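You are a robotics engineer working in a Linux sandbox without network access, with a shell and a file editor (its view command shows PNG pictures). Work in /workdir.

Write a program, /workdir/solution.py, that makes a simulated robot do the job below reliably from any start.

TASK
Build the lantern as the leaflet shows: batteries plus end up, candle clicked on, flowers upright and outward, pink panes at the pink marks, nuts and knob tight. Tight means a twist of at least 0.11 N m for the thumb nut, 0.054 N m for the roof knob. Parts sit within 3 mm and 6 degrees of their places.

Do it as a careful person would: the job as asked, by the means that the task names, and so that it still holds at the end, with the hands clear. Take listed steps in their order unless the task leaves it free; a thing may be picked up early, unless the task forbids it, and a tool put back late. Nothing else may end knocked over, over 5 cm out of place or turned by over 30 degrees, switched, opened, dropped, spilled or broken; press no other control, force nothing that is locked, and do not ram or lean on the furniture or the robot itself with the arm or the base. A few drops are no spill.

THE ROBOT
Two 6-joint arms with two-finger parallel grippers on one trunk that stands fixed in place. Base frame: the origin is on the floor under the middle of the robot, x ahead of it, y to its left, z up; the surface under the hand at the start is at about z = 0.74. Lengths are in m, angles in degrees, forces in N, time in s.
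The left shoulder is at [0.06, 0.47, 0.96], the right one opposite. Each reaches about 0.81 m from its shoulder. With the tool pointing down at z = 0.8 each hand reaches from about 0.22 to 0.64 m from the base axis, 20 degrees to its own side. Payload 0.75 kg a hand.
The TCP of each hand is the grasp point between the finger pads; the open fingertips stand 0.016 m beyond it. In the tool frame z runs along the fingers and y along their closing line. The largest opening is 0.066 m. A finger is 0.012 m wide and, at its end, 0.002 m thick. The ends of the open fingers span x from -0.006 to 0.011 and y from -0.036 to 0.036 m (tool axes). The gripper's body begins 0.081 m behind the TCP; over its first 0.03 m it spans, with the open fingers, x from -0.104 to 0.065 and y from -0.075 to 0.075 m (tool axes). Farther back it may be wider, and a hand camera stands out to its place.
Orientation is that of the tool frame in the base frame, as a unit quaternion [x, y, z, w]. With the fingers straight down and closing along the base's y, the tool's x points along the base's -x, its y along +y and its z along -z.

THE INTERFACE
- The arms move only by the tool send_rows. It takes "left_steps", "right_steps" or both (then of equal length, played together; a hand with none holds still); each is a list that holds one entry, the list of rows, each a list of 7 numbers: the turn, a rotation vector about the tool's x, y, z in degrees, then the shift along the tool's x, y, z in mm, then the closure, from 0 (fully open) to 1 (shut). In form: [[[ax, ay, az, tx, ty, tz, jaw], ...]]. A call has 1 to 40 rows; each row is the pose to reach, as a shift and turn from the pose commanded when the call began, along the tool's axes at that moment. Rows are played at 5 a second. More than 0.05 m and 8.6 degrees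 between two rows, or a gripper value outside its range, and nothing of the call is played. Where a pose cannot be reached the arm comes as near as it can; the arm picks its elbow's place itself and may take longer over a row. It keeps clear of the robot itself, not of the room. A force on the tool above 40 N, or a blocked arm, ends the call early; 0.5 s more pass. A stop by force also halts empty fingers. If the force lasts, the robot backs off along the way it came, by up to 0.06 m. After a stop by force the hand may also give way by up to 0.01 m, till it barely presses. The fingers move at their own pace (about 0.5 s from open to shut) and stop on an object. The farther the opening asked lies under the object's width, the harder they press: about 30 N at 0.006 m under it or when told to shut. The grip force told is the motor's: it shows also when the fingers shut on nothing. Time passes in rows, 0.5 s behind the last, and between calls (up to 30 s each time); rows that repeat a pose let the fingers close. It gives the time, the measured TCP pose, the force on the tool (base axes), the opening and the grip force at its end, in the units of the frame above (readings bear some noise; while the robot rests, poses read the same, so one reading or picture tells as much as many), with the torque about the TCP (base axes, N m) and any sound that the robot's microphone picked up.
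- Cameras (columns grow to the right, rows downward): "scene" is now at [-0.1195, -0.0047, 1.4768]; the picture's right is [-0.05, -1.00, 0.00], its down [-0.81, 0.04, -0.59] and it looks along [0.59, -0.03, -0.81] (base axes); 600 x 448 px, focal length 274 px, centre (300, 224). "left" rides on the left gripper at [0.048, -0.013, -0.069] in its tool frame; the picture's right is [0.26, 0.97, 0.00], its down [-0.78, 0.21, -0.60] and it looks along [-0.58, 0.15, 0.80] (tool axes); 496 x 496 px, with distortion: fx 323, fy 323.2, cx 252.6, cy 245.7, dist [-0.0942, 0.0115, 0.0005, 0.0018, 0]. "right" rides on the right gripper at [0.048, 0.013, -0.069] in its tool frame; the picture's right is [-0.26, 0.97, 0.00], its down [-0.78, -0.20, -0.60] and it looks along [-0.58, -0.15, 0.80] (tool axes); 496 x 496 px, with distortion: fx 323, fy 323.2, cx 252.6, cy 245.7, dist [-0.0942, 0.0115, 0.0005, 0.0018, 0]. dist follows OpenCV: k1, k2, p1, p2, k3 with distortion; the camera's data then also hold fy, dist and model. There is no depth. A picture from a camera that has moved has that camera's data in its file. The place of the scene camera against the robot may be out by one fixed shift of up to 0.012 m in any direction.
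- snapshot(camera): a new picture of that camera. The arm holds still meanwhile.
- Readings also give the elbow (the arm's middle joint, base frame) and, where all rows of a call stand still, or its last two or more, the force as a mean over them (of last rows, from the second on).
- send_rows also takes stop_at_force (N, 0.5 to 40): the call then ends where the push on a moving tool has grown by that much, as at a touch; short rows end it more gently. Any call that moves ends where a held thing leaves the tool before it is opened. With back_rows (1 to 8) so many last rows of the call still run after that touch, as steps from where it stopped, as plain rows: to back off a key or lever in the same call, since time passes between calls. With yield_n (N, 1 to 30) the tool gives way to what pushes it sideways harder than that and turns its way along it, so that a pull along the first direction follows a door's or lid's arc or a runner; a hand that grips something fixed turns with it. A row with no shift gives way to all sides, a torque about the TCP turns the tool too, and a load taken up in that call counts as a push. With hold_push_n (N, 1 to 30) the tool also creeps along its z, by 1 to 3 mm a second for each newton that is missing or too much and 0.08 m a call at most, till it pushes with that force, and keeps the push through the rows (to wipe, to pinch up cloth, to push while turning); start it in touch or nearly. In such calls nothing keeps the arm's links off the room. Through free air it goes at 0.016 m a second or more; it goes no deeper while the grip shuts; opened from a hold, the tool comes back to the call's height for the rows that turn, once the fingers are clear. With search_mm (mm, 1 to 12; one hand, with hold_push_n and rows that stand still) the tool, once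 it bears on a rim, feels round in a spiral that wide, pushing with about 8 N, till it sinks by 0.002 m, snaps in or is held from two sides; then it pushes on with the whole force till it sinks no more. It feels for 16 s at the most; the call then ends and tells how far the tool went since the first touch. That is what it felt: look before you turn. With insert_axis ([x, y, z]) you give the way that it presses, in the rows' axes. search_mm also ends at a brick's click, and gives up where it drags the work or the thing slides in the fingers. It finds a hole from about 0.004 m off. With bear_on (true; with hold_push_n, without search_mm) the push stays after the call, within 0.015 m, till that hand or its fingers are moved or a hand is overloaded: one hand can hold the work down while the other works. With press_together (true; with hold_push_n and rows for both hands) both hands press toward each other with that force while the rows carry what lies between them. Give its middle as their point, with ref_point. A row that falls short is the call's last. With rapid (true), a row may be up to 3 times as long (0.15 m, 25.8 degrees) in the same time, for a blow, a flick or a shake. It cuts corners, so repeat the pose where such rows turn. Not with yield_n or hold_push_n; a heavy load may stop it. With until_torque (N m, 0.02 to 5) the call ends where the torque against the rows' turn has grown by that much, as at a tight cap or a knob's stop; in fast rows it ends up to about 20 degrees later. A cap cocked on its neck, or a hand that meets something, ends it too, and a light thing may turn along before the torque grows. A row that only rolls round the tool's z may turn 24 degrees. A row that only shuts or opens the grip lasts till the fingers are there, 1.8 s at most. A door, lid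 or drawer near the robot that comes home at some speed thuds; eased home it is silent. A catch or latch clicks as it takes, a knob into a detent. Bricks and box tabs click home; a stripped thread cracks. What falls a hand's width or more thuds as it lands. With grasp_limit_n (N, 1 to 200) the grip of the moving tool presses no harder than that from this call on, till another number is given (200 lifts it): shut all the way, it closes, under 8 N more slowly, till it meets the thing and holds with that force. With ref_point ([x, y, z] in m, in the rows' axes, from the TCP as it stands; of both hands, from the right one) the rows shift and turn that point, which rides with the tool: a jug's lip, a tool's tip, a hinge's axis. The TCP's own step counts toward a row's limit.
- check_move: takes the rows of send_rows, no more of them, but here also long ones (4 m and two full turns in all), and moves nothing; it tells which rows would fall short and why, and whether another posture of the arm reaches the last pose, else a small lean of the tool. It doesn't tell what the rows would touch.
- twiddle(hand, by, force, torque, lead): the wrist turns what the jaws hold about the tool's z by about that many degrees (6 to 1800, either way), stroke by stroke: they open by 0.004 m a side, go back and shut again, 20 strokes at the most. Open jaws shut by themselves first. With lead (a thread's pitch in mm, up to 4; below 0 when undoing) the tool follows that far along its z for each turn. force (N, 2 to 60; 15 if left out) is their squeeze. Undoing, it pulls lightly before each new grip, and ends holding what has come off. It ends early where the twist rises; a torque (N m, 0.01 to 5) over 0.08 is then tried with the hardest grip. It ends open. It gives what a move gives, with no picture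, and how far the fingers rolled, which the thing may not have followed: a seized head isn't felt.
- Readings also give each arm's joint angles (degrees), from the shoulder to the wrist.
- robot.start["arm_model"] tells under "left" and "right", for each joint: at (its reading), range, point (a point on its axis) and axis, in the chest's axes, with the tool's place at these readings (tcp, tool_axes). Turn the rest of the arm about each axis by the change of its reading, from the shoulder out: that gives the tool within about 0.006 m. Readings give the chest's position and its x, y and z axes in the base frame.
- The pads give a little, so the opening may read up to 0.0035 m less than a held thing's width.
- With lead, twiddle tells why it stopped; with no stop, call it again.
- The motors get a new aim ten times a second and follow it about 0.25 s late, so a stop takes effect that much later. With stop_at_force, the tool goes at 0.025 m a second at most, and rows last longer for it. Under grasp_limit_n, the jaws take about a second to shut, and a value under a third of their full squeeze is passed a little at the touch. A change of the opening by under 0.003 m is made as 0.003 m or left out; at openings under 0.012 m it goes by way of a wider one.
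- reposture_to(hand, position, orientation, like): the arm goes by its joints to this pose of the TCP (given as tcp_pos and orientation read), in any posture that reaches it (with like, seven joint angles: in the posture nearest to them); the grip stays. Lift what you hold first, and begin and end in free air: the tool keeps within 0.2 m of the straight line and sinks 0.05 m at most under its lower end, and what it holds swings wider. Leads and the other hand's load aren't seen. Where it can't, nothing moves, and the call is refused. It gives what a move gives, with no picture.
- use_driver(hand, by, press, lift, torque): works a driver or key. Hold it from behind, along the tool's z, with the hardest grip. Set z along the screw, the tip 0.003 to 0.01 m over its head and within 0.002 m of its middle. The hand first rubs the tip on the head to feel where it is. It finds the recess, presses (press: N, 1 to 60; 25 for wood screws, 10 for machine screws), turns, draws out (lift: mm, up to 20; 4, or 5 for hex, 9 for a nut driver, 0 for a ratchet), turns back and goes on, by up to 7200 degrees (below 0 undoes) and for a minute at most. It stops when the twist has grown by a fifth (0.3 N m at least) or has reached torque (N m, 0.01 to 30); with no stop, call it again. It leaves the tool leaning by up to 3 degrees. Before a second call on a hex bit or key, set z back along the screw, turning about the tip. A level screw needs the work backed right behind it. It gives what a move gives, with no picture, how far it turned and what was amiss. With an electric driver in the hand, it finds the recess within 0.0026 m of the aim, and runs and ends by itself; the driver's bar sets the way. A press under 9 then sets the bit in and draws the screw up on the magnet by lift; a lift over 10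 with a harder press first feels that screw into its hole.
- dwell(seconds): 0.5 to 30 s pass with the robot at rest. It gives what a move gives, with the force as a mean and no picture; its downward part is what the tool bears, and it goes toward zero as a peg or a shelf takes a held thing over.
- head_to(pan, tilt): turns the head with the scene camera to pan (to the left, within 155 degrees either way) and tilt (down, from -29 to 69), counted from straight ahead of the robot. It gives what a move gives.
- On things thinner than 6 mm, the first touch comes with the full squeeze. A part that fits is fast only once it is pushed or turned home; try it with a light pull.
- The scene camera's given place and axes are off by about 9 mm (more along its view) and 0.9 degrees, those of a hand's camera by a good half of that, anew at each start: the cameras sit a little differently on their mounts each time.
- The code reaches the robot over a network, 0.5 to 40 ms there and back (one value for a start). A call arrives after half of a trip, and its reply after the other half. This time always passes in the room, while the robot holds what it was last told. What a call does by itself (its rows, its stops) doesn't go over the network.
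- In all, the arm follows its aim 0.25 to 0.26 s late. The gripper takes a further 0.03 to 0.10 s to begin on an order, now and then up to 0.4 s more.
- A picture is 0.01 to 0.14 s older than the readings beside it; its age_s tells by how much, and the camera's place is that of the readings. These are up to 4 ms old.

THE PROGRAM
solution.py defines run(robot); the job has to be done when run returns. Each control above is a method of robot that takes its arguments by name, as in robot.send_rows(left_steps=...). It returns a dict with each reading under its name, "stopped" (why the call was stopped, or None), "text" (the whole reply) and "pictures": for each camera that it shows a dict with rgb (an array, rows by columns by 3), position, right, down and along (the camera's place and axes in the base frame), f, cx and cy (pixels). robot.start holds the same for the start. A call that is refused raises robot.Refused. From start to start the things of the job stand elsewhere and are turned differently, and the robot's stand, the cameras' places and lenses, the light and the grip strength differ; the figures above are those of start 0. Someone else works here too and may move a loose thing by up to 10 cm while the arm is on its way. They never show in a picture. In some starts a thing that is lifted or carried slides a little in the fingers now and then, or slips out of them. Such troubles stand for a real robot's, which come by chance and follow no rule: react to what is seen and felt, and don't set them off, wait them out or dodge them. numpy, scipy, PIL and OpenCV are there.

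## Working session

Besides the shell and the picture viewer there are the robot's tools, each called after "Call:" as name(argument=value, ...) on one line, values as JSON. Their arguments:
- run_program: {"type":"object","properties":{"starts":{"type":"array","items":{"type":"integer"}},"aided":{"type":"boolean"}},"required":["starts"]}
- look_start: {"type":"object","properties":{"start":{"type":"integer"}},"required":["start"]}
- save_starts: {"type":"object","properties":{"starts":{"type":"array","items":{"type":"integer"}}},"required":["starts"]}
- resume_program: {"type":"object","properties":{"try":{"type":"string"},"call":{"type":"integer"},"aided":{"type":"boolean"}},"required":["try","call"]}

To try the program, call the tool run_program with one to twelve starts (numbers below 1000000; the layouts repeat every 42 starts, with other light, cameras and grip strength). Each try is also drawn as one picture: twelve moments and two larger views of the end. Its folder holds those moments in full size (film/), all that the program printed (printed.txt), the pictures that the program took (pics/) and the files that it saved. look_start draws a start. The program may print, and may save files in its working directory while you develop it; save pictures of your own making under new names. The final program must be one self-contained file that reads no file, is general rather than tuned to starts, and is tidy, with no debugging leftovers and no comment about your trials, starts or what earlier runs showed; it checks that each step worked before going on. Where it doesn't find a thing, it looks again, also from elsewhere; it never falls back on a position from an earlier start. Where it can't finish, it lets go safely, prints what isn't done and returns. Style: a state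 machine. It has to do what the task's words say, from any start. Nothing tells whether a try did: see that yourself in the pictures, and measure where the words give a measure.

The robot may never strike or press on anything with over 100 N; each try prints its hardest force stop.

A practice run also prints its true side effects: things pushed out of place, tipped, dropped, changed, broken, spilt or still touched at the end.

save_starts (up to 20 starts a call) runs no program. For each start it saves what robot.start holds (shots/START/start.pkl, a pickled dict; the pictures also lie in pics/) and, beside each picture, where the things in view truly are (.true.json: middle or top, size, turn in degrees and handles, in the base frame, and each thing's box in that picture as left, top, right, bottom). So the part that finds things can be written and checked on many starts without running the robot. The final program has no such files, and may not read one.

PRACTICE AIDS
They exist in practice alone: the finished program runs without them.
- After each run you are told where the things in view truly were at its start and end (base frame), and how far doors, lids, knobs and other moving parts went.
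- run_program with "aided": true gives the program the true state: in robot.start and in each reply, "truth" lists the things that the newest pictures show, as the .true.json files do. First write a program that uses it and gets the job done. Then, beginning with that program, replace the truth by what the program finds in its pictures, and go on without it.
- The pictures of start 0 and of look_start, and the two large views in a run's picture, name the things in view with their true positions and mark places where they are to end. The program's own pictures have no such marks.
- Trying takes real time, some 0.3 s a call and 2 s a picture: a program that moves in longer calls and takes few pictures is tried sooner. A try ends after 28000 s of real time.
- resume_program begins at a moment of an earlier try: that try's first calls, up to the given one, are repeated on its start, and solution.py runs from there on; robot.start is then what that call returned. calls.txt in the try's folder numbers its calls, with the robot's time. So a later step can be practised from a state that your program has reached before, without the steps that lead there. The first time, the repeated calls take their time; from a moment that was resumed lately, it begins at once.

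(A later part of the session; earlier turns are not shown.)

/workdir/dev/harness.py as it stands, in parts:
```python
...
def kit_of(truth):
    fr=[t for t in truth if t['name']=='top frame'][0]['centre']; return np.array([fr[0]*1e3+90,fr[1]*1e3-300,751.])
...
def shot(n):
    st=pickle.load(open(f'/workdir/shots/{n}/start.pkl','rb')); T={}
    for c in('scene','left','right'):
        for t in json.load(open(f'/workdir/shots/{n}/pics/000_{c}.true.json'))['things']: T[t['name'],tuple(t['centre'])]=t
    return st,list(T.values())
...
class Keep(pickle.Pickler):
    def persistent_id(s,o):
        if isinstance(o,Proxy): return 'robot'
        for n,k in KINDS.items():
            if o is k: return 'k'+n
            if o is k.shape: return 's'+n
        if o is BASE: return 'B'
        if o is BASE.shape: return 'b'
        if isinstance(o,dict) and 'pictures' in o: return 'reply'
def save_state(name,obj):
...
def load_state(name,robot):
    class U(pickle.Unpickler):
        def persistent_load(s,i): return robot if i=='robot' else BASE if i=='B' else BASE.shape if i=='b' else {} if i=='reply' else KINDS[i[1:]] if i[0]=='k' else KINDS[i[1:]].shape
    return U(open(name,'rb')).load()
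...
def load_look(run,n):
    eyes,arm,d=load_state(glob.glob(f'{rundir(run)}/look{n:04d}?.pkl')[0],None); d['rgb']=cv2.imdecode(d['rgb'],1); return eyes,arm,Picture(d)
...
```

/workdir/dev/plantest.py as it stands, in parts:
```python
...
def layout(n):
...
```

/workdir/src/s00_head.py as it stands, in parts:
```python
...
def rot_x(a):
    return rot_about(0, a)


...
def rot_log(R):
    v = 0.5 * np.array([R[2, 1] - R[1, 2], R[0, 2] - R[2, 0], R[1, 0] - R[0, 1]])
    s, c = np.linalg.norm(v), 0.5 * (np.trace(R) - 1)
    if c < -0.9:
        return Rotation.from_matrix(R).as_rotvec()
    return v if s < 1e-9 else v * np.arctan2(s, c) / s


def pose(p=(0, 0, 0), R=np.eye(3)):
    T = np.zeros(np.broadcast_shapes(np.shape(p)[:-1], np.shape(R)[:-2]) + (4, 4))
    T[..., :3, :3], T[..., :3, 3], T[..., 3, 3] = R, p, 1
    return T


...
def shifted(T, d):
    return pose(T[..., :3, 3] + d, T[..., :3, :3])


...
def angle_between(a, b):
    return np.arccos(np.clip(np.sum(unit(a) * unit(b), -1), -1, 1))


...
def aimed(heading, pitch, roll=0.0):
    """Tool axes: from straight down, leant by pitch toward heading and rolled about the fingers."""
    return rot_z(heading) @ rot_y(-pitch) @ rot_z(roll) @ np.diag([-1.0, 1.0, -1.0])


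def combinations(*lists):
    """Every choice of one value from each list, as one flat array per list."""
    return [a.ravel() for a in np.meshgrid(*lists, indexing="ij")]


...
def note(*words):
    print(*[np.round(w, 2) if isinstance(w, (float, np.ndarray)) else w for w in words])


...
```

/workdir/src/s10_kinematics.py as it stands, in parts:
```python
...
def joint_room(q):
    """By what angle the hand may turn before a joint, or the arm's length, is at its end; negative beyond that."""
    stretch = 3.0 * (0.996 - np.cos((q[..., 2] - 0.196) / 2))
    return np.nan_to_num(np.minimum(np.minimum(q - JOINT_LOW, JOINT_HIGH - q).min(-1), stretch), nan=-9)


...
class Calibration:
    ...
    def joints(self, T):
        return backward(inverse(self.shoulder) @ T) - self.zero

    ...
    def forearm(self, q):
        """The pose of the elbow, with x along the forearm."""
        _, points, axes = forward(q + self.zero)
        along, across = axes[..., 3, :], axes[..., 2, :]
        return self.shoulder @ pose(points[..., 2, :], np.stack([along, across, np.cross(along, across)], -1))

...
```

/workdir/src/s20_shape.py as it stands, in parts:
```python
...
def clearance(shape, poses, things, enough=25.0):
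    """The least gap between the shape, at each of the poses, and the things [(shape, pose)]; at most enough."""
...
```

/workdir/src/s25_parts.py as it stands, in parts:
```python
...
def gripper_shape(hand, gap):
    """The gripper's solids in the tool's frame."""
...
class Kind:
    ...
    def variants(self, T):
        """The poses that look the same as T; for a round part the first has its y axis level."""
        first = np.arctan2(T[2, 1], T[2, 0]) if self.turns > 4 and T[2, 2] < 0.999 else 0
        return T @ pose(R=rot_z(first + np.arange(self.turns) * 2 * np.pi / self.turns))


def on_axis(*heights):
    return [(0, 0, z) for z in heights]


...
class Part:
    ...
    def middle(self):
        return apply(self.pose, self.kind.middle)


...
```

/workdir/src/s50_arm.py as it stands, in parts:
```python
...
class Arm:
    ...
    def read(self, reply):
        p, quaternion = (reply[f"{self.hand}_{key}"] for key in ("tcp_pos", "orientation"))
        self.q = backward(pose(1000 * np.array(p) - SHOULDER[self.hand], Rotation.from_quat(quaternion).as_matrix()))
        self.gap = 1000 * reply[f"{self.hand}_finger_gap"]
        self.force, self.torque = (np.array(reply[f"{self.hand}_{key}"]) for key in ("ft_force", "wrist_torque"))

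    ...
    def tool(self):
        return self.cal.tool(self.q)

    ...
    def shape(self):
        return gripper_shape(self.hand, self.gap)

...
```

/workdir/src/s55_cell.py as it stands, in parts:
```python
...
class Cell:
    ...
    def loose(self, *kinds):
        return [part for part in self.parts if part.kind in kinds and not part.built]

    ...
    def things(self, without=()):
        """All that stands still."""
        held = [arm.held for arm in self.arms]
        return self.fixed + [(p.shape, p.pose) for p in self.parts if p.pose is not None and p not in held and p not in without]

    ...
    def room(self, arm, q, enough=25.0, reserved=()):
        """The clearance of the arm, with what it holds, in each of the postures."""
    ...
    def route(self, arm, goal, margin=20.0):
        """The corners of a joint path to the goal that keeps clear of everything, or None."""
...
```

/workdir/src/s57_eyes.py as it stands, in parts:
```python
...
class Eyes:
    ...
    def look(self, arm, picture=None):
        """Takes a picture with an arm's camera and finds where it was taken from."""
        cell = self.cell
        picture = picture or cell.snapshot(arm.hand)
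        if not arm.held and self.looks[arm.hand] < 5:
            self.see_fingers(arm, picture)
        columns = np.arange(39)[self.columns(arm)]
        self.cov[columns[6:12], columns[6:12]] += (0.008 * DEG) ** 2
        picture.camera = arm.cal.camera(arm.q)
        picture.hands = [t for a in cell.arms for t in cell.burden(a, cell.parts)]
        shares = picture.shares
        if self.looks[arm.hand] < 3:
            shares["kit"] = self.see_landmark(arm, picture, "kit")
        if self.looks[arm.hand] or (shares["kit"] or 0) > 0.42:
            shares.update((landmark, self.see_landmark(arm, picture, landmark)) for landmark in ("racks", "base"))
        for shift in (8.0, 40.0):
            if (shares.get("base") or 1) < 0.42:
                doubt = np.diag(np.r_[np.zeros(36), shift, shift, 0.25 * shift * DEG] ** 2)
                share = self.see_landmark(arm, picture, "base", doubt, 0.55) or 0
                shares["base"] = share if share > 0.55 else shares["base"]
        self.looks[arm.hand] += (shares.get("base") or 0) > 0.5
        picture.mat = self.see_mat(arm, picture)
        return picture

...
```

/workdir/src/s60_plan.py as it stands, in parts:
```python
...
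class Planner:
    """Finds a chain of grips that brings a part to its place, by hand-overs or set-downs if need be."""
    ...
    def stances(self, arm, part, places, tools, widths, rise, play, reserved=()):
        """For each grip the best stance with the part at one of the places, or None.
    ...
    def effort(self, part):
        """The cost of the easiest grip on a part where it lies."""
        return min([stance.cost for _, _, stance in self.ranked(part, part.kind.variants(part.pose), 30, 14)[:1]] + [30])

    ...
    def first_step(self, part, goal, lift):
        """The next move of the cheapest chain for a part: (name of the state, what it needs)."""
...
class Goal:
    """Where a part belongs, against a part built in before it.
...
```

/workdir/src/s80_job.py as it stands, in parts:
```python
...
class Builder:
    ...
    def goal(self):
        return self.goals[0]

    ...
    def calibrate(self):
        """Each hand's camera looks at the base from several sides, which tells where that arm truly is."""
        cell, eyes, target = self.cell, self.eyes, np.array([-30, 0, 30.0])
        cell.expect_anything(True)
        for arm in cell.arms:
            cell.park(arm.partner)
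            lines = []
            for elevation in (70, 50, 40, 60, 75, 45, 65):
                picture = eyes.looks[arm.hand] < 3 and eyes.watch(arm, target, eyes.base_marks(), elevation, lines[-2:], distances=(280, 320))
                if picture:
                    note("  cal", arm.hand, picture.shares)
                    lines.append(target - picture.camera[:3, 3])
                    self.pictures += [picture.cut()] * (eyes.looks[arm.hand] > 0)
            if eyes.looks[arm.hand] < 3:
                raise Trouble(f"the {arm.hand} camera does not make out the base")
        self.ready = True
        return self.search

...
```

```bash
cd /workdir/runs; cut -c1-220 037_start1/printed.txt | head -130; echo ------; cut -c1-220 037_start7/printed.txt | head -50
```

```text
[0] locate_kit 
leaflet 0.83 [215.82 -15.06   0.05   0.01   0.1   12.3 ]
[4] calibrate 
  cal left {'kit': np.float64(0.6286483808831297), 'racks': np.float64(0.7035669738676518), 'base': np.float64(0.6378275652938539)}
Traceback (most recent call last):
  File "/workdir/src/s80_job.py", line 38, in run
    state = state()
  File "/workdir/src/s80_job.py", line 77, in calibrate
    self.pictures += [picture.cut()] * (eyes.looks[arm.hand] > 0)
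                     ~~~~~~~~~~~~~~~~^~~~~~~~~~~~~~~~~~~~~~~~~~~~
TypeError: can't multiply sequence by non-int of type 'numpy.bool'
Trouble: can't multiply sequence by non-int of type 'numpy.bool'
[7] recover 
[9] calibrate 
  cal left {'kit': np.float64(0.5342673807500887), 'racks': np.float64(0.49310679959590314), 'base': np.float64(0.6712682005812699)}
Traceback (most recent call last):
  File "/workdir/src/s80_job.py", line 38, in run
    state = state()
  File "/workdir/src/s80_job.py", line 77, in calibrate
    self.pictures += [picture.cut()] * (eyes.looks[arm.hand] > 0)
                     ~~~~~~~~~~~~~~~~^~~~~~~~~~~~~~~~~~~~~~~~~~~~
TypeError: can't multiply sequence by non-int of type 'numpy.bool'
Trouble: can't multiply sequence by non-int of type 'numpy.bool'
[12] recover 
[14] calibrate 
  cal left {'kit': np.float64(0.5228393536445174), 'racks': np.float64(0.4606283453201068), 'base': np.float64(0.6638718856588403)}
Traceback (most recent call last):
  File "/workdir/src/s80_job.py", line 38, in run
    state = state()
  File "/workdir/src/s80_job.py", line 77, in calibrate
    self.pictures += [picture.cut()] * (eyes.looks[arm.hand] > 0)
                     ~~~~~~~~~~~~~~~~^~~~~~~~~~~~~~~~~~~~~~~~~~~~
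TypeError: can't multiply sequence by non-int of type 'numpy.bool'
Trouble: can't multiply sequence by non-int of type 'numpy.bool'
[17] recover 
[19] calibrate 
  cal right {'kit': np.float64(0.6129627057322494), 'racks': np.float64(0.7732773632813131), 'base': np.float64(0.6558660587584386)}
Traceback (most recent call last):
  File "/workdir/src/s80_job.py", line 38, in run
    state = state()
  File "/workdir/src/s80_job.py", line 77, in calibrate
    self.pictures += [picture.cut()] * (eyes.looks[arm.hand] > 0)
                     ~~~~~~~~~~~~~~~~^~~~~~~~~~~~~~~~~~~~~~~~~~~~
TypeError: can't multiply sequence by non-int of type 'numpy.bool'
Trouble: can't multiply sequence by non-int of type 'numpy.bool'
[24] recover 
[26] calibrate 
  cal right {'kit': np.float64(0.5644417918763717), 'racks': np.float64(0.6623576807661317), 'base': np.float64(0.6780522649500557)}
Traceback (most recent call last):
  File "/workdir/src/s80_job.py", line 38, in run
    state = state()
  File "/workdir/src/s80_job.py", line 77, in calibrate
    self.pictures += [picture.cut()] * (eyes.looks[arm.hand] > 0)
                     ~~~~~~~~~~~~~~~~^~~~~~~~~~~~~~~~~~~~~~~~~~~~
TypeError: can't multiply sequence by non-int of type 'numpy.bool'
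Trouble: can't multiply sequence by non-int of type 'numpy.bool'
[31] recover 
[33] calibrate 
  cal right {'kit': np.float64(0.5623894442757141), 'racks': np.float64(0.7113024196287762), 'base': np.float64(0.6806502157999597)}
Traceback (most recent call last):
  File "/workdir/src/s80_job.py", line 38, in run
    state = state()
  File "/workdir/src/s80_job.py", line 77, in calibrate
    self.pictures += [picture.cut()] * (eyes.looks[arm.hand] > 0)
                     ~~~~~~~~~~~~~~~~^~~~~~~~~~~~~~~~~~~~~~~~~~~~
TypeError: can't multiply sequence by non-int of type 'numpy.bool'
Trouble: can't multiply sequence by non-int of type 'numpy.bool'
[38] recover 
[40] calibrate 
[42] search 
  seen [-148.  160.   14.] [('roof', 58, 92, 2, 0), ('roof', 19, 85, 0, 129), ('roof', 15, 85, 0, 129), ('roof', 16, 44, 0, 130)]
  seen [ -48. -248.   14.] [('ndle', 62, 84, 2, 88), ('ndle', 62, 85, 2, 88), ('ndle', 62, 85, 2, 88), ('ndle', 50, 64, 2, 90)]
  seen [-120.  144.   14.] [('lder', 18, 96, 0, 0), ('lder', 18, 95, 0, 0), ('lder', 20, 92, 1, 99), ('lder', 24, 55, 1, 113)]
  seen [-196.  176.   14.] [('lder', 20, 91, 0, 113), ('lder', 15, 86, 0, 0), ('lder', 13, 87, 0, 100), ('lder', 12, 60, 0, 0)]
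  seen [-252.  404.    3.] [('lder', 16, 97, 0, 100), ('lder', 17, 88, 0, 15), ('lder', 14, 86, 0, 0), ('lder', 18, 45, 0, 112)]
  seen [-148.  180.   14.] [('lder', 22, 92, 1, 113), ('lder', 16, 94, 0, 99), ('lder', 19, 85, 0, 100), ('lder', 21, 77, 0, 99)]
  seen [-208.  -84.    3.] [('lder', 22, 50, 0, 0), ('lder', 22, 46, 0, 0), ('lder', 21, 44, 0, 0), ('lder', 21, 38, 0, 0)]
  seen [-216. -128.    3.] [('lder', 27, 59, 0, 14), ('lder', 26, 61, 0, 11), ('lder', 22, 52, 0, 0), ('lder', 21, 39, 0, 0)]
  seen [-252.  348.    3.] [('lder', 24, 43, 0, 0), ('lder', 17, 35, 0, 0), ('lder', 21, 7, 0, 100), ('lder', 20, 0, 0, 113)]
  seen [-240.  -84.    3.] [('lder', 47, 46, 1, 12), ('lder', 47, 46, 1, 12), ('lder', 46, 44, 1, 12), ('lder', 44, 46, 1, 14)]
  seen [ -96. -108.    6.] [(' nut', 72, 92, 3, 0), (' nut', 54, 84, 3, 179), ('knob', 34, 72, 1, 0), (' nut', 34, 73, 1, 89)]
  seen [-188. -260.    6.] [(' nut', 75, 88, 2, 0), (' nut', 60, 83, 2, 179), ('knob', 40, 72, 2, 0), (' nut', 33, 73, 1, 90)]
  seen [ -36. -312.    6.] [(' nut', 35, 100, 1, 89), (' nut', 33, 96, 0, 0), ('knob', 36, 81, 1, 0), (' nut', 29, 100, 0, 90)]
  seen [-168. -332.    6.] [(' nut', 64, 50, 1, 0), (' nut', 56, 59, 1, 179), ('knob', 41, 52, 1, 0), (' nut', 44, 40, 1, 89)]
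  seen [-140. -164.    6.] [(' nut', 64, 53, 3, 0), (' nut', 53, 51, 3, 179), ('knob', 39, 39, 3, 0), (' nut', 39, 50, 1, 90)]
  seen [ -20. -304.    6.] [('knob', 55, 89, 1, 0), ('knob', 39, 91, 1, 89), (' nut', 30, 98, 0, 0), ('knob', 33, 90, 0, 89)]
  seen [ -84. -120.    6.] [(' nut', 76, 0, 2, 0), (' nut', 31, 94, 1, 89), (' nut', 30, 88, 1, 89), (' nut', 26, 93, 1, 90)]
  seen [-180. -276.    6.] [(' nut', 90, 0, 1, 0), ('knob', 33, 90, 0, 0), (' nut', 27, 99, 0, 89), (' nut', 26, 98, 0, 89)]
  seen [ -24. -324.    6.] [('knob', 55, 90, 1, 0), ('knob', 39, 86, 1, 90), (' nut', 33, 96, 0, 0), ('knob', 33, 91, 0, 89)]
  seen [-84. -96.   6.] [(' nut', 40, 100, 2, 179), (' nut', 73, 0, 3, 0), ('knob', 39, 71, 2, 0), (' nut', 38, 63, 2, 89)]
  seen [-148. -180.    6.] [(' nut', 69, 0, 2, 0), (' nut', 47, 34, 2, 179), (' nut', 38, 36, 1, 90), ('knob', 37, 24, 2, 0)]
  seen [-144.  -16.   20.] [(' nut', 43, 6, 1, 90), (' nut', 29, 14, 1, 0), ('knob', 35, 0, 1, 90), (' nut', 29, 15, 1, 89)]
  seen [-180.  -60.    7.] [('tery', 69, 91, 1, 0), ('tery', 63, 95, 1, 89), ('tery', 65, 18, 1, 179), ('tery', 62, 21, 1, 90)]
  seen [-192.  -36.    7.] [('tery', 69, 91, 1, 0), ('tery', 63, 95, 1, 89), ('tery', 65, 18, 1, 179), ('tery', 62, 21, 1, 90)]
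  seen [  40. -208.    7.] [('tery', 66, 94, 1, 0), ('tery', 62, 18, 1, 179), ('tery', 36, 82, 1, 89), ('tery', 36, 72, 1, 89)]
  seen [208.  16.  -4.] [('tery', 40, 69, 1, 89), ('tery', 51, 39, 3, 90), ('tery', 55, 18, 3, 89), ('tery', 40, 0, 1, 90)]
  seen [-192.  336.    7.] [('tery', 55, 43, 1, 90), ('tery', 55, 35, 1, 89), ('tery', 45, 31, 1, 90), ('tery', 39, 39, 2, 178)]
  seen [188.  92.  -4.] [('tery', 28, 95, 1, 90), ('tery', 41, 38, 2, 89), ('tery', 25, 82, 1, 89), ('tery', 25, 40, 0, 89)]
  seen [-196.  296.    7.] [('tery', 38, 21, 2, 90), ('tery', 29, 40, 1, 90), ('tery', 21, 39, 0, 179), ('tery', 19, 8, 0, 0)]
  seen [172. 168.  -4.] [('tery', 23, 81, 0, 89), ('tery', 34, 42, 1, 90), ('tery', 34, 37, 1, 89), ('tery', 34, 37, 1, 89)]
  seen [-160. -364.    7.] [('tery', 30, 26, 0, 90), ('tery', 28, 9, 0, 90), ('tery', 23, 17, 0, 89), ('tery', 24, 0, 0, 90)]
  seen [-208. -100.    3.] [('lder', 59, 60, 3, 11), ('lder', 33, 54, 1, 0), ('lder', 28, 73, 1, 21), ('lder', 29, 57, 1, 10)]
  seen [-168. -332.    6.] [(' nut', 77, 97, 3, 0), (' nut', 54, 93, 3, 179), (' nut', 43, 94, 2, 89), (' nut', 37, 98, 2, 89)]
  seen [ -36. -312.    6.] [('knob', 45, 89, 2, 0), (' nut', 31, 98, 0, 0), ('knob', 35, 79, 1, 89), ('knob', 36, 77, 1, 89)]
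  seen [-188.  -40.    7.] [('tery', 71, 94, 3, 0), ('tery', 68, 22, 3, 179), ('tery', 25, 37, 1, 89), ('tery', 23, 4, 1, 90)]
  seen [  44. -208.    7.] [('tery', 61, 72, 2, 0), ('tery', 58, 15, 2, 179), ('tery', 45, 18, 1, 89), ('tery', 31, 20, 1, 90)]
  searched 6 10 []
[80] choose 
  time 96 cpu 29
[80] inspect battery holder
  seen [-223. -102.   14.] [('lder', 59, 70, 2, 11), ('lder', 59, 70, 2, 11), ('lder', 59, 66, 2, 11), ('lder', 30, 79, 0, 13)]
[86] plan battery holder
  chain 6.67 place left
[86] pick battery holder
  before grasp 0.6 413 [ 0.33 -0.54  0.03 -0.23 -0.22  0.35]
  approach miss [ 0.36 -0.07 -0.06]
  gap 20.9 of 21.8
  in hand [0.55] [-0.89  0.04  0.23  0.34  0.32 -0.12] wide [{'r': None, 'b': None}] [ 0.18 -1.22 -0.06]
[98] plan battery holder
  chain 3.99 place left
[98] place battery holder
  in hand [0.51 0.47] [ 0.6  -0.23 -0.26 -0.46 -0.73 -0.33]  [{'r': None, 'b': 69}, {'r': 78, 'b': 63}] [ 0.2  -1.18 -0.06]
  hover miss [ 0.65 -0.23 -0.42] [0.12 0.36 0.  ]
  entered [ 0.59 -0.33 -4.13]
  down [ 0.57 -0.76  0.55]
[114] verify battery holder
  seat (array([0.53, 0.61]), array([-0.24,  0.31,  0.64, -0.05, -0.14, -0.08]))
  seated [ 0.09  0.08  0.64 -0.05 -0.14  0.11] base [-0.13 -0.94 -0.26]
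[116] advance battery holder
[116] choose 
------
[0] locate_kit 
leaflet 0.82 [214.84  67.51   0.27   0.04  -0.29  -5.59]
[4] calibrate 
  cal left {'kit': np.float64(0.694703611585155), 'racks': np.float64(0.7886206250770219), 'base': np.float64(0.6963510319850817)}
Traceback (most recent call last):
  File "/workdir/src/s80_job.py", line 38, in run
    state = state()
  File "/workdir/src/s80_job.py", line 77, in calibrate
    self.pictures += [picture.cut()] * (eyes.looks[arm.hand] > 0)
                     ~~~~~~~~~~~~~~~~^~~~~~~~~~~~~~~~~~~~~~~~~~~~
TypeError: can't multiply sequence by non-int of type 'numpy.bool'
Trouble: can't multiply sequence by non-int of type 'numpy.bool'
[7] recover 
[9] calibrate 
  cal left {'kit': np.float64(0.6922783985692632), 'racks': np.float64(0.7294803532446547), 'base': np.float64(0.7174309605925274)}
Traceback (most recent call last):
  File "/workdir/src/s80_job.py", line 38, in run
    state = state()
  File "/workdir/src/s80_job.py", line 77, in calibrate
    self.pictures += [picture.cut()] * (eyes.looks[arm.hand] > 0)
                     ~~~~~~~~~~~~~~~~^~~~~~~~~~~~~~~~~~~~~~~~~~~~
TypeError: can't multiply sequence by non-int of type 'numpy.bool'
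Trouble: can't multiply sequence by non-int of type 'numpy.bool'
[12] recover 
[14] calibrate 
  cal left {'kit': np.float64(0.7094646810498535), 'racks': np.float64(0.7515537930989589), 'base': np.float64(0.723830632935273)}
Traceback (most recent call last):
  File "/workdir/src/s80_job.py", line 38, in run
    state = state()
  File "/workdir/src/s80_job.py", line 77, in calibrate
    self.pictures += [picture.cut()] * (eyes.looks[arm.hand] > 0)
                     ~~~~~~~~~~~~~~~~^~~~~~~~~~~~~~~~~~~~~~~~~~~~
TypeError: can't multiply sequence by non-int of type 'numpy.bool'
Trouble: can't multiply sequence by non-int of type 'numpy.bool'
[17] recover 
[19] calibrate 
  cal right {'kit': np.float64(0.7537700409354613), 'racks': np.float64(0.83270793748414), 'base': np.float64(0.7332169670543529)}
Traceback (most recent call last):
  File "/workdir/src/s80_job.py", line 38, in run
    state = state()
  File "/workdir/src/s80_job.py", line 77, in calibrate
    self.pictures += [picture.cut()] * (eyes.looks[arm.hand] > 0)
                     ~~~~~~~~~~~~~~~~^~~~~~~~~~~~~~~~~~~~~~~~~~~~
TypeError: can't multiply sequence by non-int of type 'numpy.bool'
Trouble: can't multiply sequence by non-int of type 'numpy.bool'
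[24] recover 
[26] calibrate 
  cal right {'kit': np.float64(0.7292696887548603), 'racks': np.float64(0.7652386139547114), 'base': np.float64(0.7389440537827321)}
Traceback (most recent call last):
  File "/workdir/src/s80_job.py", line 38, in run
```

View /workdir/runs/037_start1/film.png

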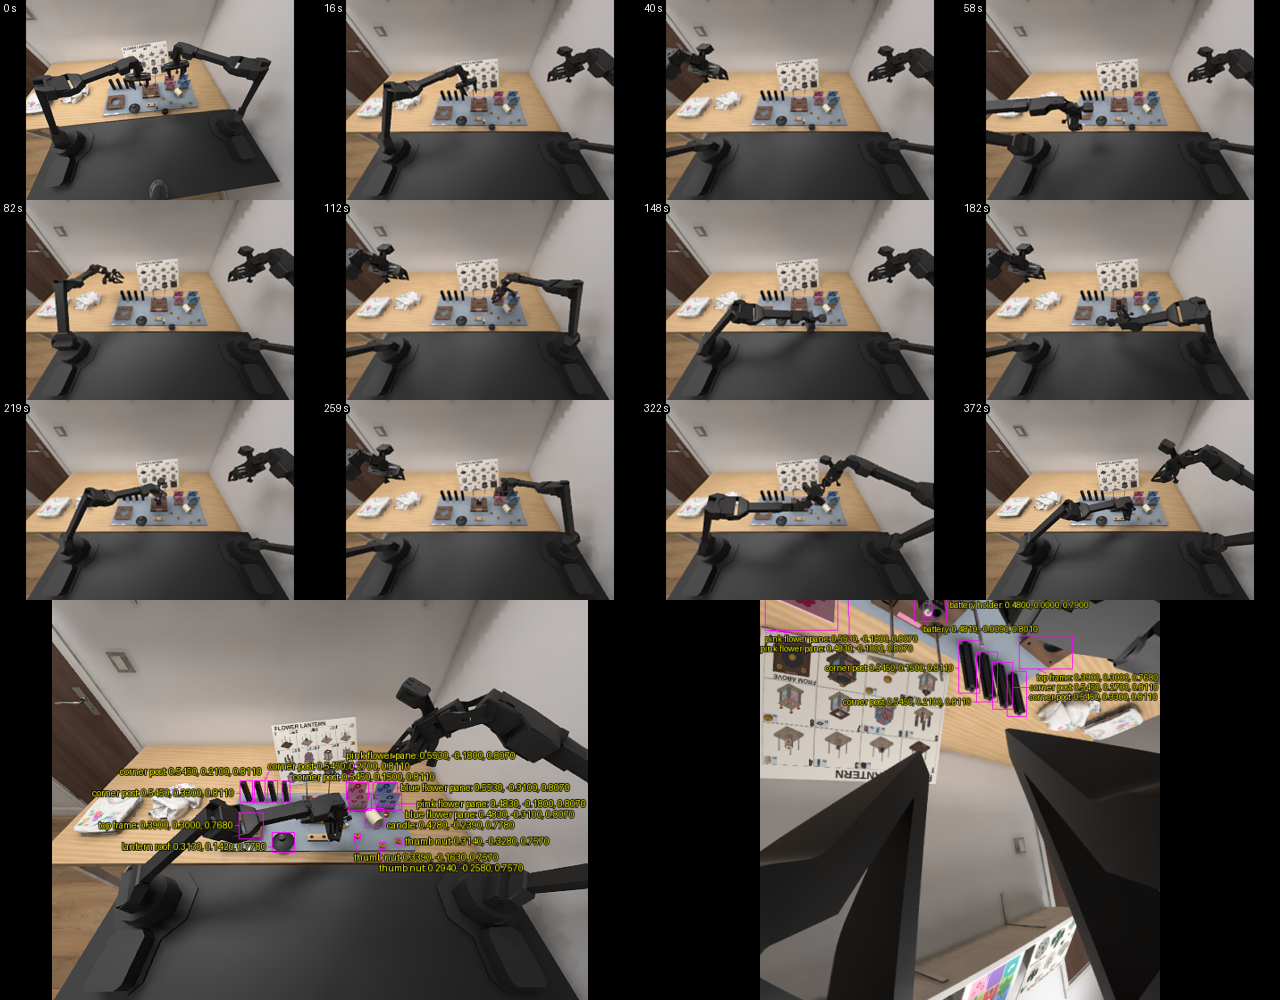

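```bash
cd /workdir/runs; cut -c1-260 037_start1/printed.txt | sed -n 130,200p; ls 037_start1 | grep ck | tr '\n' ' '; ls 037_start7 | grep ck| tr '\n' ' '
```

```text
[116] choose 
  time 168 cpu 37
[116] inspect battery
  seen [-189.  -40.   25.] [('tery', 73, 91, 2, 0), ('tery', 73, 86, 2, 0), ('tery', 72, 16, 2, 179), ('tery', 25, 40, 1, 89)]
[124] plan battery
  chain 0.73 place left
[124] pick battery
  before grasp 0.65 158 [ 0.04 -0.58 -0.03  0.47 -0.06 -0.  ]
  approach miss [-0.3  -0.23  0.76]
  gap 12.6 of 14.0
  in hand [0.72] [-1.42  0.18  0.52  0.06  1.39 -0.04] wide [{'r': 70, 'b': None}] [-0.06 -0.65 -0.24]
[136] plan battery
  chain 0.54 place left
[136] place battery
  in hand [0.53 0.48] [ 0.02 -0.26 -0.42  0.25 -0.08 -0.14]  [{'r': None, 'b': 75}, {'r': None, 'b': 67}] [-0.13 -0.52 -0.2 ]
  hover miss [-0.68 -0.1  -1.37] [1.79 1.51 0.  ]
  entered [ 1.69 -0.47 -3.43]
  down [ 1.12 -0.71 21.92]
[151] verify battery
  seat (array([0.91, 0.76]), array([ 0.82,  0.31, -1.53, -0.18, -0.01,  0.  ]))
  seated [ 0.98  0.11 -1.53 -0.18 -0.01 -0.11] base [-0.3  -0.32 -0.09]
[153] advance battery
[153] choose 
  time 232 cpu 40
[153] inspect battery
  seen [  43. -210.   25.] [('tery', 73, 86, 2, 0), ('tery', 73, 86, 2, 0), ('tery', 71, 21, 2, 179), ('tery', 38, 41, 1, 89)]
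[161] plan battery
  chain 8.48 hand_over right
[161] pick battery
  before grasp 0.74 39 [-0.16 -0.15 -0.01  0.28 -0.01  0.01]
  approach miss [-0.44 -0.39 -0.46]
  gap 12.6 of 14.0
  in hand [0.43] [-0.6   0.02  0.01  0.41  1.38 -0.08]  [{'r': None, 'b': None}] [-0.22 -0.21 -0.09]
[170] plan battery
  chain 7.86 hand_over 
[170] hand_over battery
  in hand [0.64 0.77] [-0.66 -0.04  0.13  0.82 -0.54 -0.16] wide [{'r': None, 'b': 74}, {'r': None, 'b': None}] [-0.22 -0.15 -0.12]
  approach miss [-0.65  0.52 -0.47]
  gap 16.8 of 14.0
   !! call 182 heard: thud
  in hand [0.11 0.21] [-1.84 -0.44  0.9   0.02  2.1  -2.58]  [{'r': None, 'b': None}, {'r': None, 'b': 70}] [-0.19 -0.15 -0.13]
[185] plan battery
  chain 1.3 place left
[185] place battery
   !! call 187 stopped: stopped in row 4 (right hand): the force on the tool passed its limit at 40 N (the readings are from after the stop) (hand on the other arm); the commanded pose is now the measured one
Trouble: the right arm was stopped: stopped in row 4 (right hand): the force on the tool passed its limit at 40 N (the readings are from after the stop) (hand on the other arm); the commanded pose is now the measured one
[187] recover battery
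  in hand [0.09] [-0.92 -0.51  1.45 -0.01 -0.91 -0.27]  [{'r': None, 'b': None}] [-0.19 -0.15 -0.13]
[190] plan battery
  chain 1.3 place left
[190] place battery
Trouble: the right arm cannot withdraw
[190] recover battery
  in hand [0.11] [-0.58 -0.78  0.49  0.01 -0.08 -0.85]  [{'r': None, 'b': None}] [-0.19 -0.15 -0.13]
[193] plan battery
  chain 1.3 place left
[193] place battery
Trouble: the right arm cannot withdraw
[193] recover battery
  in hand [0.09] [-1.24 -0.52  1.75  0.01  0.04  0.6 ]  [{'r': None, 'b': None}] [-0.19 -0.15 -0.13]
[196] plan battery
  chain 1.3 place left
[196] place battery
Trouble: the right arm cannot withdraw
[196] recover battery
  in hand [0.11] [-0.76 -0.87  0.29  0.03  0.43 -0.64]  [{'r': None, 'b': None}] [-0.19 -0.15 -0.13]
[199] plan battery
  chain 1.3 place left
[199] place battery
Trouble: the right arm cannot withdraw
[199] recover battery
ck114.pkl ck116.pkl ck124.pkl ck136.pkl ck151.pkl ck153.pkl ck161.pkl ck170.pkl ck185.pkl ck190.pkl ck193.pkl ck196.pkl ck199.pkl ck202.pkl ck205.pkl ck208.pkl ck211.pkl ck216.pkl ck42.pkl ck80.pkl ck86.pkl ck98.pkl ck112.pkl ck121.pkl ck124.pkl ck127.pkl ck130.pkl ck42.pkl ck80.pkl ck86.pkl ck95.pkl 
```

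```bash
cd /workdir/dev; cat show.py; ls ../runs/037_start1/fit01[78]* ; ls ../runs/037_start1/pics | awk -F_ '$1>=168 && $1<=190' | grep png | tr '\n' ' '; cat > t.py <<'E'
from harness import *
import glob
fs=sorted(glob.glob('/workdir/runs/037_start1/fit01[78]*'))[:6]
ims=[cv2.imread(f)[...,::-1] for f in fs]
W=max(i.shape[1] for i in ims)
ims=[np.pad(i,((0,0),(0,W-i.shape[1]),(0,0))) for i in ims]
cv2.imwrite('/workdir/v/a.png',np.vstack([np.hstack(ims[k:k+2]) for k in range(0,len(ims)-1,2)])[...,::-1])
E
python t.py
```

```text
import pickle, cv2, numpy as np, sys
def sheet(ims, path='/workdir/v/a.png', cols=3, s=1.0, labels=None):
    ims = [cv2.resize(np.ascontiguousarray(i), None, fx=s, fy=s, interpolation=cv2.INTER_CUBIC) for i in ims]
    H = max(i.shape[0] for i in ims); W = max(i.shape[1] for i in ims)
    out = np.zeros((H * ((len(ims) + cols - 1) // cols), W * min(cols, len(ims)), 3), np.uint8)
    for k, i in enumerate(ims):
        if labels is not None: cv2.putText(i, str(labels[k]), (4, 18), 0, 0.6, (0, 255, 0), 2)
        out[k // cols * H:k // cols * H + i.shape[0], k % cols * W:k % cols * W + i.shape[1]] = i
    cv2.imwrite(path, out[..., ::-1])
def gam(i, g=0.7): return (255 * (i / 255.) ** g).astype(np.uint8)
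../runs/037_start1/fit0170_050.jpg
../runs/037_start1/fit0170_051.jpg
../runs/037_start1/fit0177_052.jpg
../runs/037_start1/fit0185_053.jpg
../runs/037_start1/fit0185_054.jpg
168_left.png 178_left.png 179_right.png 184_right.png 188_right.png 
```

View /workdir/v/a.png

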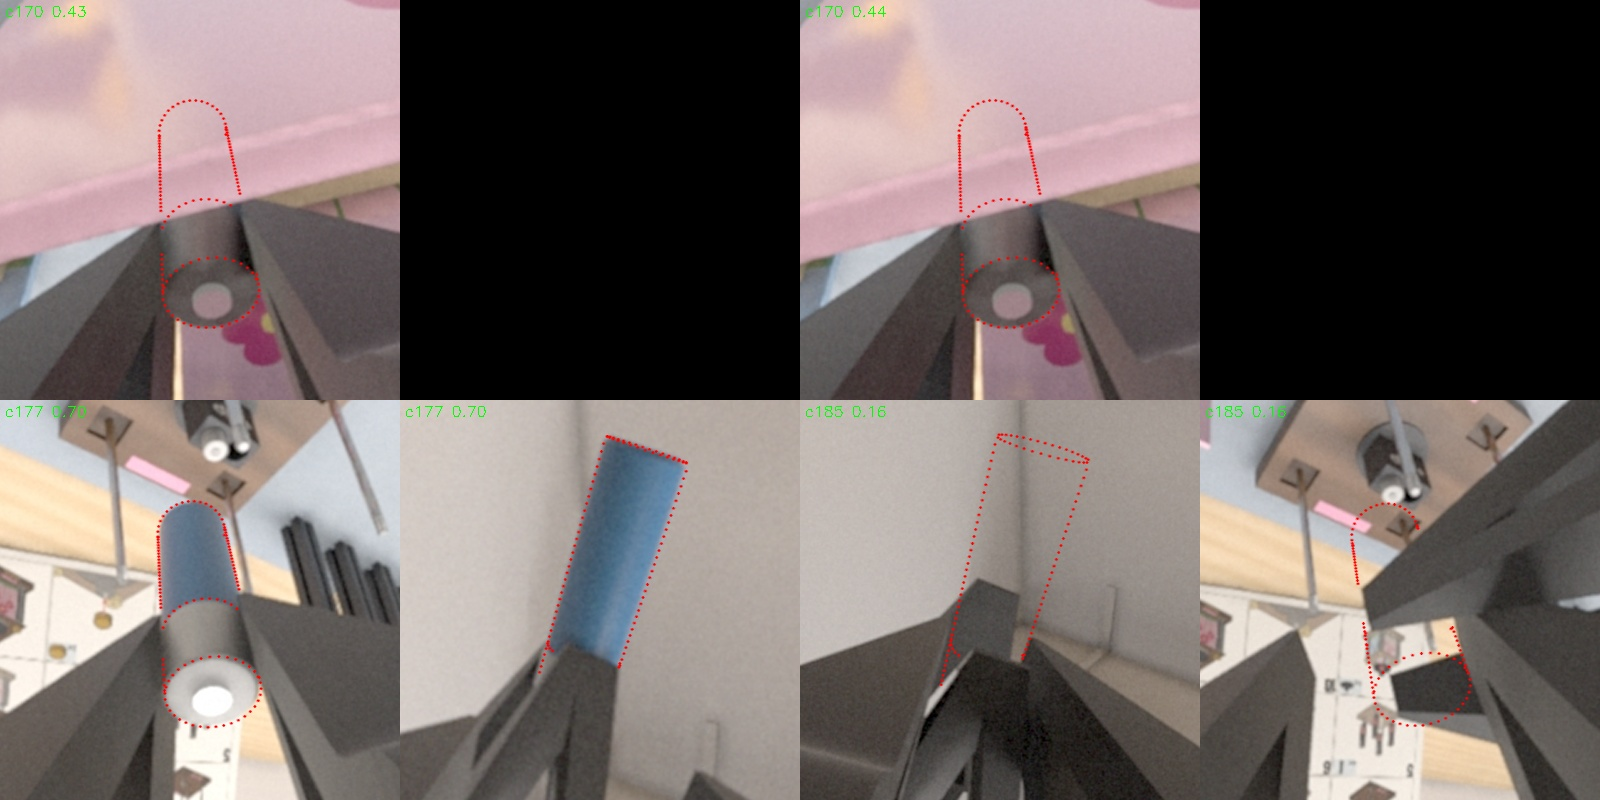

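```bash
cd /workdir/src; python - <<'E'
import re
s=open('s80_job.py').read()
s=s.replace("self.pictures += [picture.cut()] * (eyes.looks[arm.hand] > 0)","self.pictures += [picture.cut()] if eyes.looks[arm.hand] else []")
s=s.replace('note("  cal", arm.hand, picture.shares)','note("  cal", arm.hand, {k: v and int(100 * v) for k, v in picture.shares.items()})')
open('s80_job.py','w').write(s)
s=open('s57_eyes.py').read()
s=s.replace('self.looks[arm.hand] += (shares.get("base") or 0) > 0.5','self.looks[arm.hand] += int((shares.get("base") or 0) > 0.5)')
open('s57_eyes.py','w').write(s)
E
cd ../dev; cat > t.py <<'E'
from harness import *
b=load_state('/workdir/runs/037_start7/ck121.pkl',None); cell=b.cell
name,st=b.planner.first_step(b.part,b.goal,30); arm=st.arm; goal=b.goal
print(name,st.cost,st.tool[:3,2],st.tool[:3,3],arm.cal.joints(st.tool)/DEG)
q=arm.cal.joints(shifted(st.tool,goal.rise*UP)); print(q/DEG, arm.aim/DEG)
print(cell.room(arm,np.array([arm.aim,q])))
T=arm.cal.tool(q)
for sh,P_ in cell.things(): print(P_[:3,3],clearance(arm.shape,T,[(sh,P_)]),clearance(arm.held.shape,T@arm.grip,[(sh,P_)]),clearance(FOREARM_SHAPE,arm.cal.forearm(q),[(sh,P_)]))
arm.reaches=lambda p:True
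print(cell.route(arm,q),cell.route(arm,q,9))
E
python t.py
```

```text
Traceback (most recent call last):
  File "/workdir/dev/t.py", line 2, in <module>
    b=load_state('/workdir/runs/037_start7/ck121.pkl',None); cell=b.cell
                                                                  ^^^^^^
AttributeError: 'Builder' object has no attribute 'cell'
```

```bash
cd /workdir/dev; sed -i "s/if isinstance(o,dict) and 'pictures' in o: return 'reply'/if isinstance(o,dict) and 'pictures' in o and 'text' in o: return 'reply'/" harness.py; ls ../runs/037_start7 | grep look | tr '\n' ' '; cat > t.py <<'E'
from harness import *
eyes,arm,p=load_look('037_start7',121); cell=eyes.cell
goal=Goal(HOLDER, cell.base, pose((0, 0, POCKET)), 6); pl=Planner(cell)
name,st=pl.first_step(arm.held,goal,30)
print(name,st.cost,st.tool[:3,2],st.tool[:3,3],arm.cal.joints(st.tool)/DEG)
q=arm.cal.joints(shifted(st.tool,goal.rise*UP)); print(q/DEG, arm.aim/DEG)
print(cell.room(arm,np.array([arm.aim,q])))
T=arm.cal.tool(q)
for sh,P_ in cell.things(): print(P_[:3,3],clearance(arm.shape,T,[(sh,P_)]),clearance(arm.held.shape,T@arm.grip,[(sh,P_)]),clearance(FOREARM_SHAPE,arm.cal.forearm(q),[(sh,P_)]))
arm.reaches=lambda p:True
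print(cell.route(arm,q),cell.route(arm,q,9))
E
python t.py
```

```text
look0007l.pkl look0012l.pkl look0017l.pkl look0024r.pkl look0031r.pkl look0038r.pkl look0045r.pkl look0050l.pkl look0055r.pkl look0060l.pkl look0063l.pkl look0066l.pkl look0071r.pkl look0074r.pkl look0077r.pkl look0080r.pkl look0083r.pkl look0086r.pkl look0090r.pkl look0095r.pkl look0099r.pkl look0109r.pkl look0112r.pkl look0116r.pkl look0121r.pkl look0124r.pkl look0127r.pkl look0130r.pkl look0133r.pkl place 2.917116181645164 [-0.    0.76 -0.65] [ 0.24 -5.95 61.23] [ 37.21  51.2   71.28  62.69  43.19 -95.12]
[ 37.21  49.15  71.43  60.9   44.04 -92.65] [  35.23   24.12  123.43   90.52   39.53 -133.44]
[25.    3.84]
[0. 0. 0.] [25.] [25.] [25.]
[0. 0. 0.] [25.] [25.] [25.]
[0. 0. 0.] [25.] [25.] [25.]
[214.84  67.51   0.27] [25.] [25.] [25.]
[0.24 0.04 0.  ] [3.84] [12.] [25.]
[ 65. 150.   0.] [25.] [25.] [25.]
[ 65. 210.   0.] [25.] [25.] [25.]
[ 65. 270.   0.] [25.] [25.] [25.]
[ 65. 330.   0.] [25.] [25.] [25.]
[-90. 300.  14.] [25.] [25.] [25.]
[   5.4 -180.     0. ] [19.73] [25.] [25.]
[   5.4 -310.     0. ] [25.] [25.] [25.]
[  75.4 -180.     0. ] [25.] [25.] [25.]
[  75.4 -310.     0. ] [25.] [25.] [25.]
[ 18.58 195.54   0.15] [25.] [25.] [25.]
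[-216.84 -291.6   -10.75] [25.] [25.] [25.]
[ -74.53 -245.19   -0.21] [25.] [25.] [25.]
[-149.39 -297.14    0.23] [25.] [25.] [25.]
[-155.35 -250.42    0.03] [25.] [25.] [25.]
[-229.04 -113.46  -11.13] [25.] [25.] [25.]
[-200.41 -204.28   -0.1 ] [25.] [25.] [25.]
[-95.17 155.3   -0.04] [25.] [25.] [25.]
[ -40.97 -335.57    0.2 ] [25.] [25.] [25.]
None None
```

```bash
cd /workdir/dev; cat > t.py <<'E'
from plantest import *
for n in range(42):
    st,T=shot(n); kit=kit_of(T); b=layout(n)
    out=[]
    for p in b.cell.parts:
        if p.kind in (HOLDER,BATTERY,CANDLE,ROOF,NUT,KNOB):
            if p.pose is None: out.append(p.kind.name[-4:]+'?')
            elif p.middle[0]>60 or p.kind is BATTERY and p.middle[0]>-20: out.append('%s(%d,%d,%d)t%d'%(p.kind.name[-4:],*p.middle,angle_between(p.pose[:3,2],UP)/DEG))
    lf=b.cell.fixed[-1][1]
    print(n,kit[:2].round(),'leaf',lf[:2,3].round(),int(rot_log(lf[:3,:3])[2]/DEG),' '.join(out))
E
python t.py | grep -v ^leaflet
```

```text
0 [480.   0.] leaf [175.  80.] -5 lder(168,-260,12)t0 tery? tery? knob?
1 [480.   0.] leaf [214. -15.] 12 tery?  nut? knob?
2 [480.   0.] leaf [209.  -5.] 13 tery(104,186,25)t0  nut?  nut? knob?
3 [530. -50.] leaf [229.  63.] -12  nut?  nut? knob?
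4 [480.   0.] leaf [201.   9.] -8 tery(125,-130,14)t0  nut?  nut? knob?
5 [480.   0.] leaf [232.  23.] -10  nut?  nut? knob?
6 [480.   0.] leaf [198.  52.] 0 tery(26,201,25)t0 tery?  nut? knob?
7 [480.   0.] leaf [217.  68.] -6 tery(18,195,25)t0  nut?  nut? knob?
8 [530. -50.] leaf [165.  80.] 0  nut?  nut? knob?
9 [530.   0.] leaf [165.  80.] 0 tery(143,-133,-4)t90  nut?  nut? knob?
10 [480.   0.] leaf [214.   7.] -4  nut?  nut? knob?
11 [480.   0.] leaf [219. -15.] -7  nut?  nut? knob?
12 [480.   0.] leaf [204.  56.] -1 tery(98,144,25)t0 tery(144,-111,-4)t90  nut?  nut? knob?
13 [480.   0.] leaf [227. -46.] 6 tery(125,-124,14)t0  nut?  nut? knob?
14 [530. -50.] leaf [228.  39.] -1  nut?  nut? knob?
15 [480.   0.] leaf [199. -69.] 9 tery(9,216,25)t0  nut?  nut? knob?
16 [480.   0.] leaf [217.  25.] 15  nut?  nut? knob?
17 [530. -50.] leaf [177.  59.] 6 tery(-16,161,25)t0  nut?  nut? knob?
18 [530. -50.] leaf [227.  10.] -5  nut?  nut? knob?
19 [530. -50.] leaf [200.  13.] 0 tery?  nut? knob?
20 [480.   0.] leaf [193. -11.] -3  nut?  nut? knob?
21 [480.   0.] leaf [210.  21.] 16  nut?  nut? knob?
22 [480.   0.] leaf [170. -16.] 0  nut?  nut? knob?
23 [430.   0.] leaf [187.  20.] -7 tery(127,208,14)t0 tery?  nut? roof(156,311,6)t4 knob?
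24 [ 480. -100.] leaf [167.  14.] -2 tery?  nut? knob?
25 [480.   0.] leaf [190.  66.] -4 lder(141,-306,14)t11 tery(109,205,25)t0 tery(27,233,25)t0  nut?  nut? knob?
26 [ 480. -100.] leaf [157. -32.] -2  nut?  nut? roof(165,314,3)t0 knob?
27 [480. -50.] leaf [185.  43.] -3  nut?  nut? knob?
28 [480.   0.] leaf [165.  80.] 0 tery(-2,197,25)t0  nut?  nut? knob?
29 [480.   0.] leaf [213.  52.] -4 tery?  nut? knob?
30 [480.   0.] leaf [182. -31.] 6 tery(124,165,14)t0 tery(50,-275,25)t0  nut?  nut? knob?
31 [430. -50.] leaf [216.  11.] 1 tery(17,163,25)t0  nut?  nut? knob?
32 [530. -50.] leaf [178.  58.] -5  nut?  nut? knob?
33 [480. -50.] leaf [226. -67.] 7 lder(168,-333,12)t0 tery(143,-80,-4)t90  nut?  nut? knob?
34 [530. -50.] leaf [208.  60.] -2 tery(17,142,25)t0  nut?  nut? knob?
35 [530.   0.] leaf [165.  80.] 0  nut?  nut? knob?
36 [530. -50.] leaf [192. -48.] -2  nut?  nut? roof(71,416,9)t11 knob?
37 [430. -50.] leaf [148.  -6.] 0 lder(142,-306,12)t0  nut?  nut? roof(151,363,6)t4 knob?
38 [530.   0.] leaf [215.  79.] -13 tery(128,75,14)t0  nut?  nut? knob?
39 [480.   0.] leaf [188.  14.] 4 tery(127,97,14)t0  nut?  nut? knob?
40 [530.   0.] leaf [232.  20.] 9 lder(152,-317,12)t0 tery(11,205,25)t0  nut?  nut? knob?
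41 [530. -50.] leaf [217.  36.] -4 tery(20,300,25)t0 tery(128,138,14)t0  nut?  nut? knob?
```

```bash
cd /workdir/dev; cat > t.py <<'E'
from plantest import *
import s58_find; s58_find.note=lambda *a:None
def rich(kind,width,points,pitches,shorts,tilts,heading=0):
    k,pitch,roll,short,tilt=combinations(range(len(points)),np.array(pitches)*DEG,(0,np.pi),shorts,np.array(tilts)*DEG)
    R=aimed(heading*DEG,pitch,roll)@rot_x(tilt)
    return pose(np.array(points)[k]-R@PAD-short[:,None]*R[:,:,2],R),np.c_[np.array(points)[k],pitch/DEG,roll/DEG,short,tilt/DEG]
for n in map(int,sys.argv[1:]):
    b=layout(n); cell=b.cell
    for p in cell.loose(BATTERY):
        if p.pose is None or p.middle[0]<90: continue
        lying=p.pose[2,2]<.5
        tools,desc=rich(BATTERY,14,on_axis(7,25,43) if lying else on_axis(44),range(0,181,10) if lying else range(0,121,7),(2,),(0,) if lying else (-12,0,12))
        ok=clearance(gripper_shape('left',20),tools,[(BATTERY.shape,np.eye(4))],3.)>1.5; tools,desc=tools[ok],desc[ok]
        print(n,p.middle.round(),'lying' if lying else '',p.pose[:3,2].round(2),'effort',b.planner.effort(p))
        for arm in cell.arms:
            r=b.planner.stances(arm,p,BATTERY.variants(p.pose),tools,np.full(len(tools),14),30,10)
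            best=sorted([(s.cost,g) for g,s in enumerate(r) if s])[:2]
            for c,g in best: print('    ',arm.hand,round(c,1),desc[g][2:],r[g].tool[:3,2],'room',joint_room(arm.cal.joints(r[g].tool))/DEG)
E
python t.py 2 9 12 33 38 39 41 25 4 13 30 23
```

```text
2 [104. 186.  25.]  [0. 0. 1.] effort 30
     left 2.9 [44.  0.  0.  2. 12.] [ 0.01 -0.21 -0.98] room 7.204084376346309
     left 2.9 [ 44.   0. 180.   2.  12.] [ 0.01 -0.21 -0.98] room 7.204084376346309
9 [ 143. -133.   -4.] lying [-1.  0.  0.] effort 30
12 [ 98. 144.  25.]  [0. 0. 1.] effort 30
     left 6.3 [44.  7.  0.  2.  0.] [ 0.12 -0.02 -0.99] room 2.8640961126849662
     left 7.3 [ 44.   7. 180.   2.  12.] [-0.03 -0.24 -0.97] room 1.0804061114159489
12 [ 144. -111.   -4.] lying [1. 0. 0.] effort 30
33 [143. -80.  -4.] lying [-1.  0.  0.] effort 30
38 [128.  75.  14.]  [0. 0. 1.] effort 30
39 [127.  97.  14.]  [0. 0. 1.] effort 30
     left 2.3 [44. 21.  0.  2. 12.] [ 0.34 -0.23 -0.91] room 6.014896516563406
     left 5.7 [ 44.  14. 180.   2. -12.] [ 0.23 -0.22 -0.95] room 0.5924656787849502
41 [128. 138.  14.]  [0. 0. 1.] effort 30
25 [109. 205.  25.]  [0. 0. 1.] effort 4.651948048968109
     left 2.7 [44.  0.  0.  2. 12.] [ 0.02 -0.21 -0.98] room 8.263205623097159
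     left 2.7 [ 44.   0. 180.   2.  12.] [ 0.02 -0.21 -0.98] room 8.263205623097159
4 [ 125. -130.   14.]  [0. 0. 1.] effort 3.5398571267930086
     right 3.0 [44. 21.  0.  2.  0.] [ 0.36  0.02 -0.93] room 6.197753156493498
13 [ 125. -124.   14.]  [0. 0. 1.] effort 4.550553949676683
     right 3.8 [44. 21.  0.  2.  0.] [ 0.36 -0.02 -0.93] room 3.109509135923704
30 [124. 165.  14.]  [0. 0. 1.] effort 4.02800370302155
     left 3.1 [ 44.   7. 180.   2. -12.] [ 0.1  -0.22 -0.97] room 3.626848328376656
     left 5.2 [ 44.   0.   0.   2. -12.] [ 0.04 -0.2  -0.98] room 0.9637744942988735
23 [127. 208.  14.]  [0. 0. 1.] effort 0.8018543076455045
     left 0.5 [ 44.   7.   0.   2. -12.] [-0.08 -0.23 -0.97] room 13.857918367238842
     left 0.7 [ 44.  14. 180.   2.  12.] [-0.12 -0.29 -0.95] room 11.221847794217203
```

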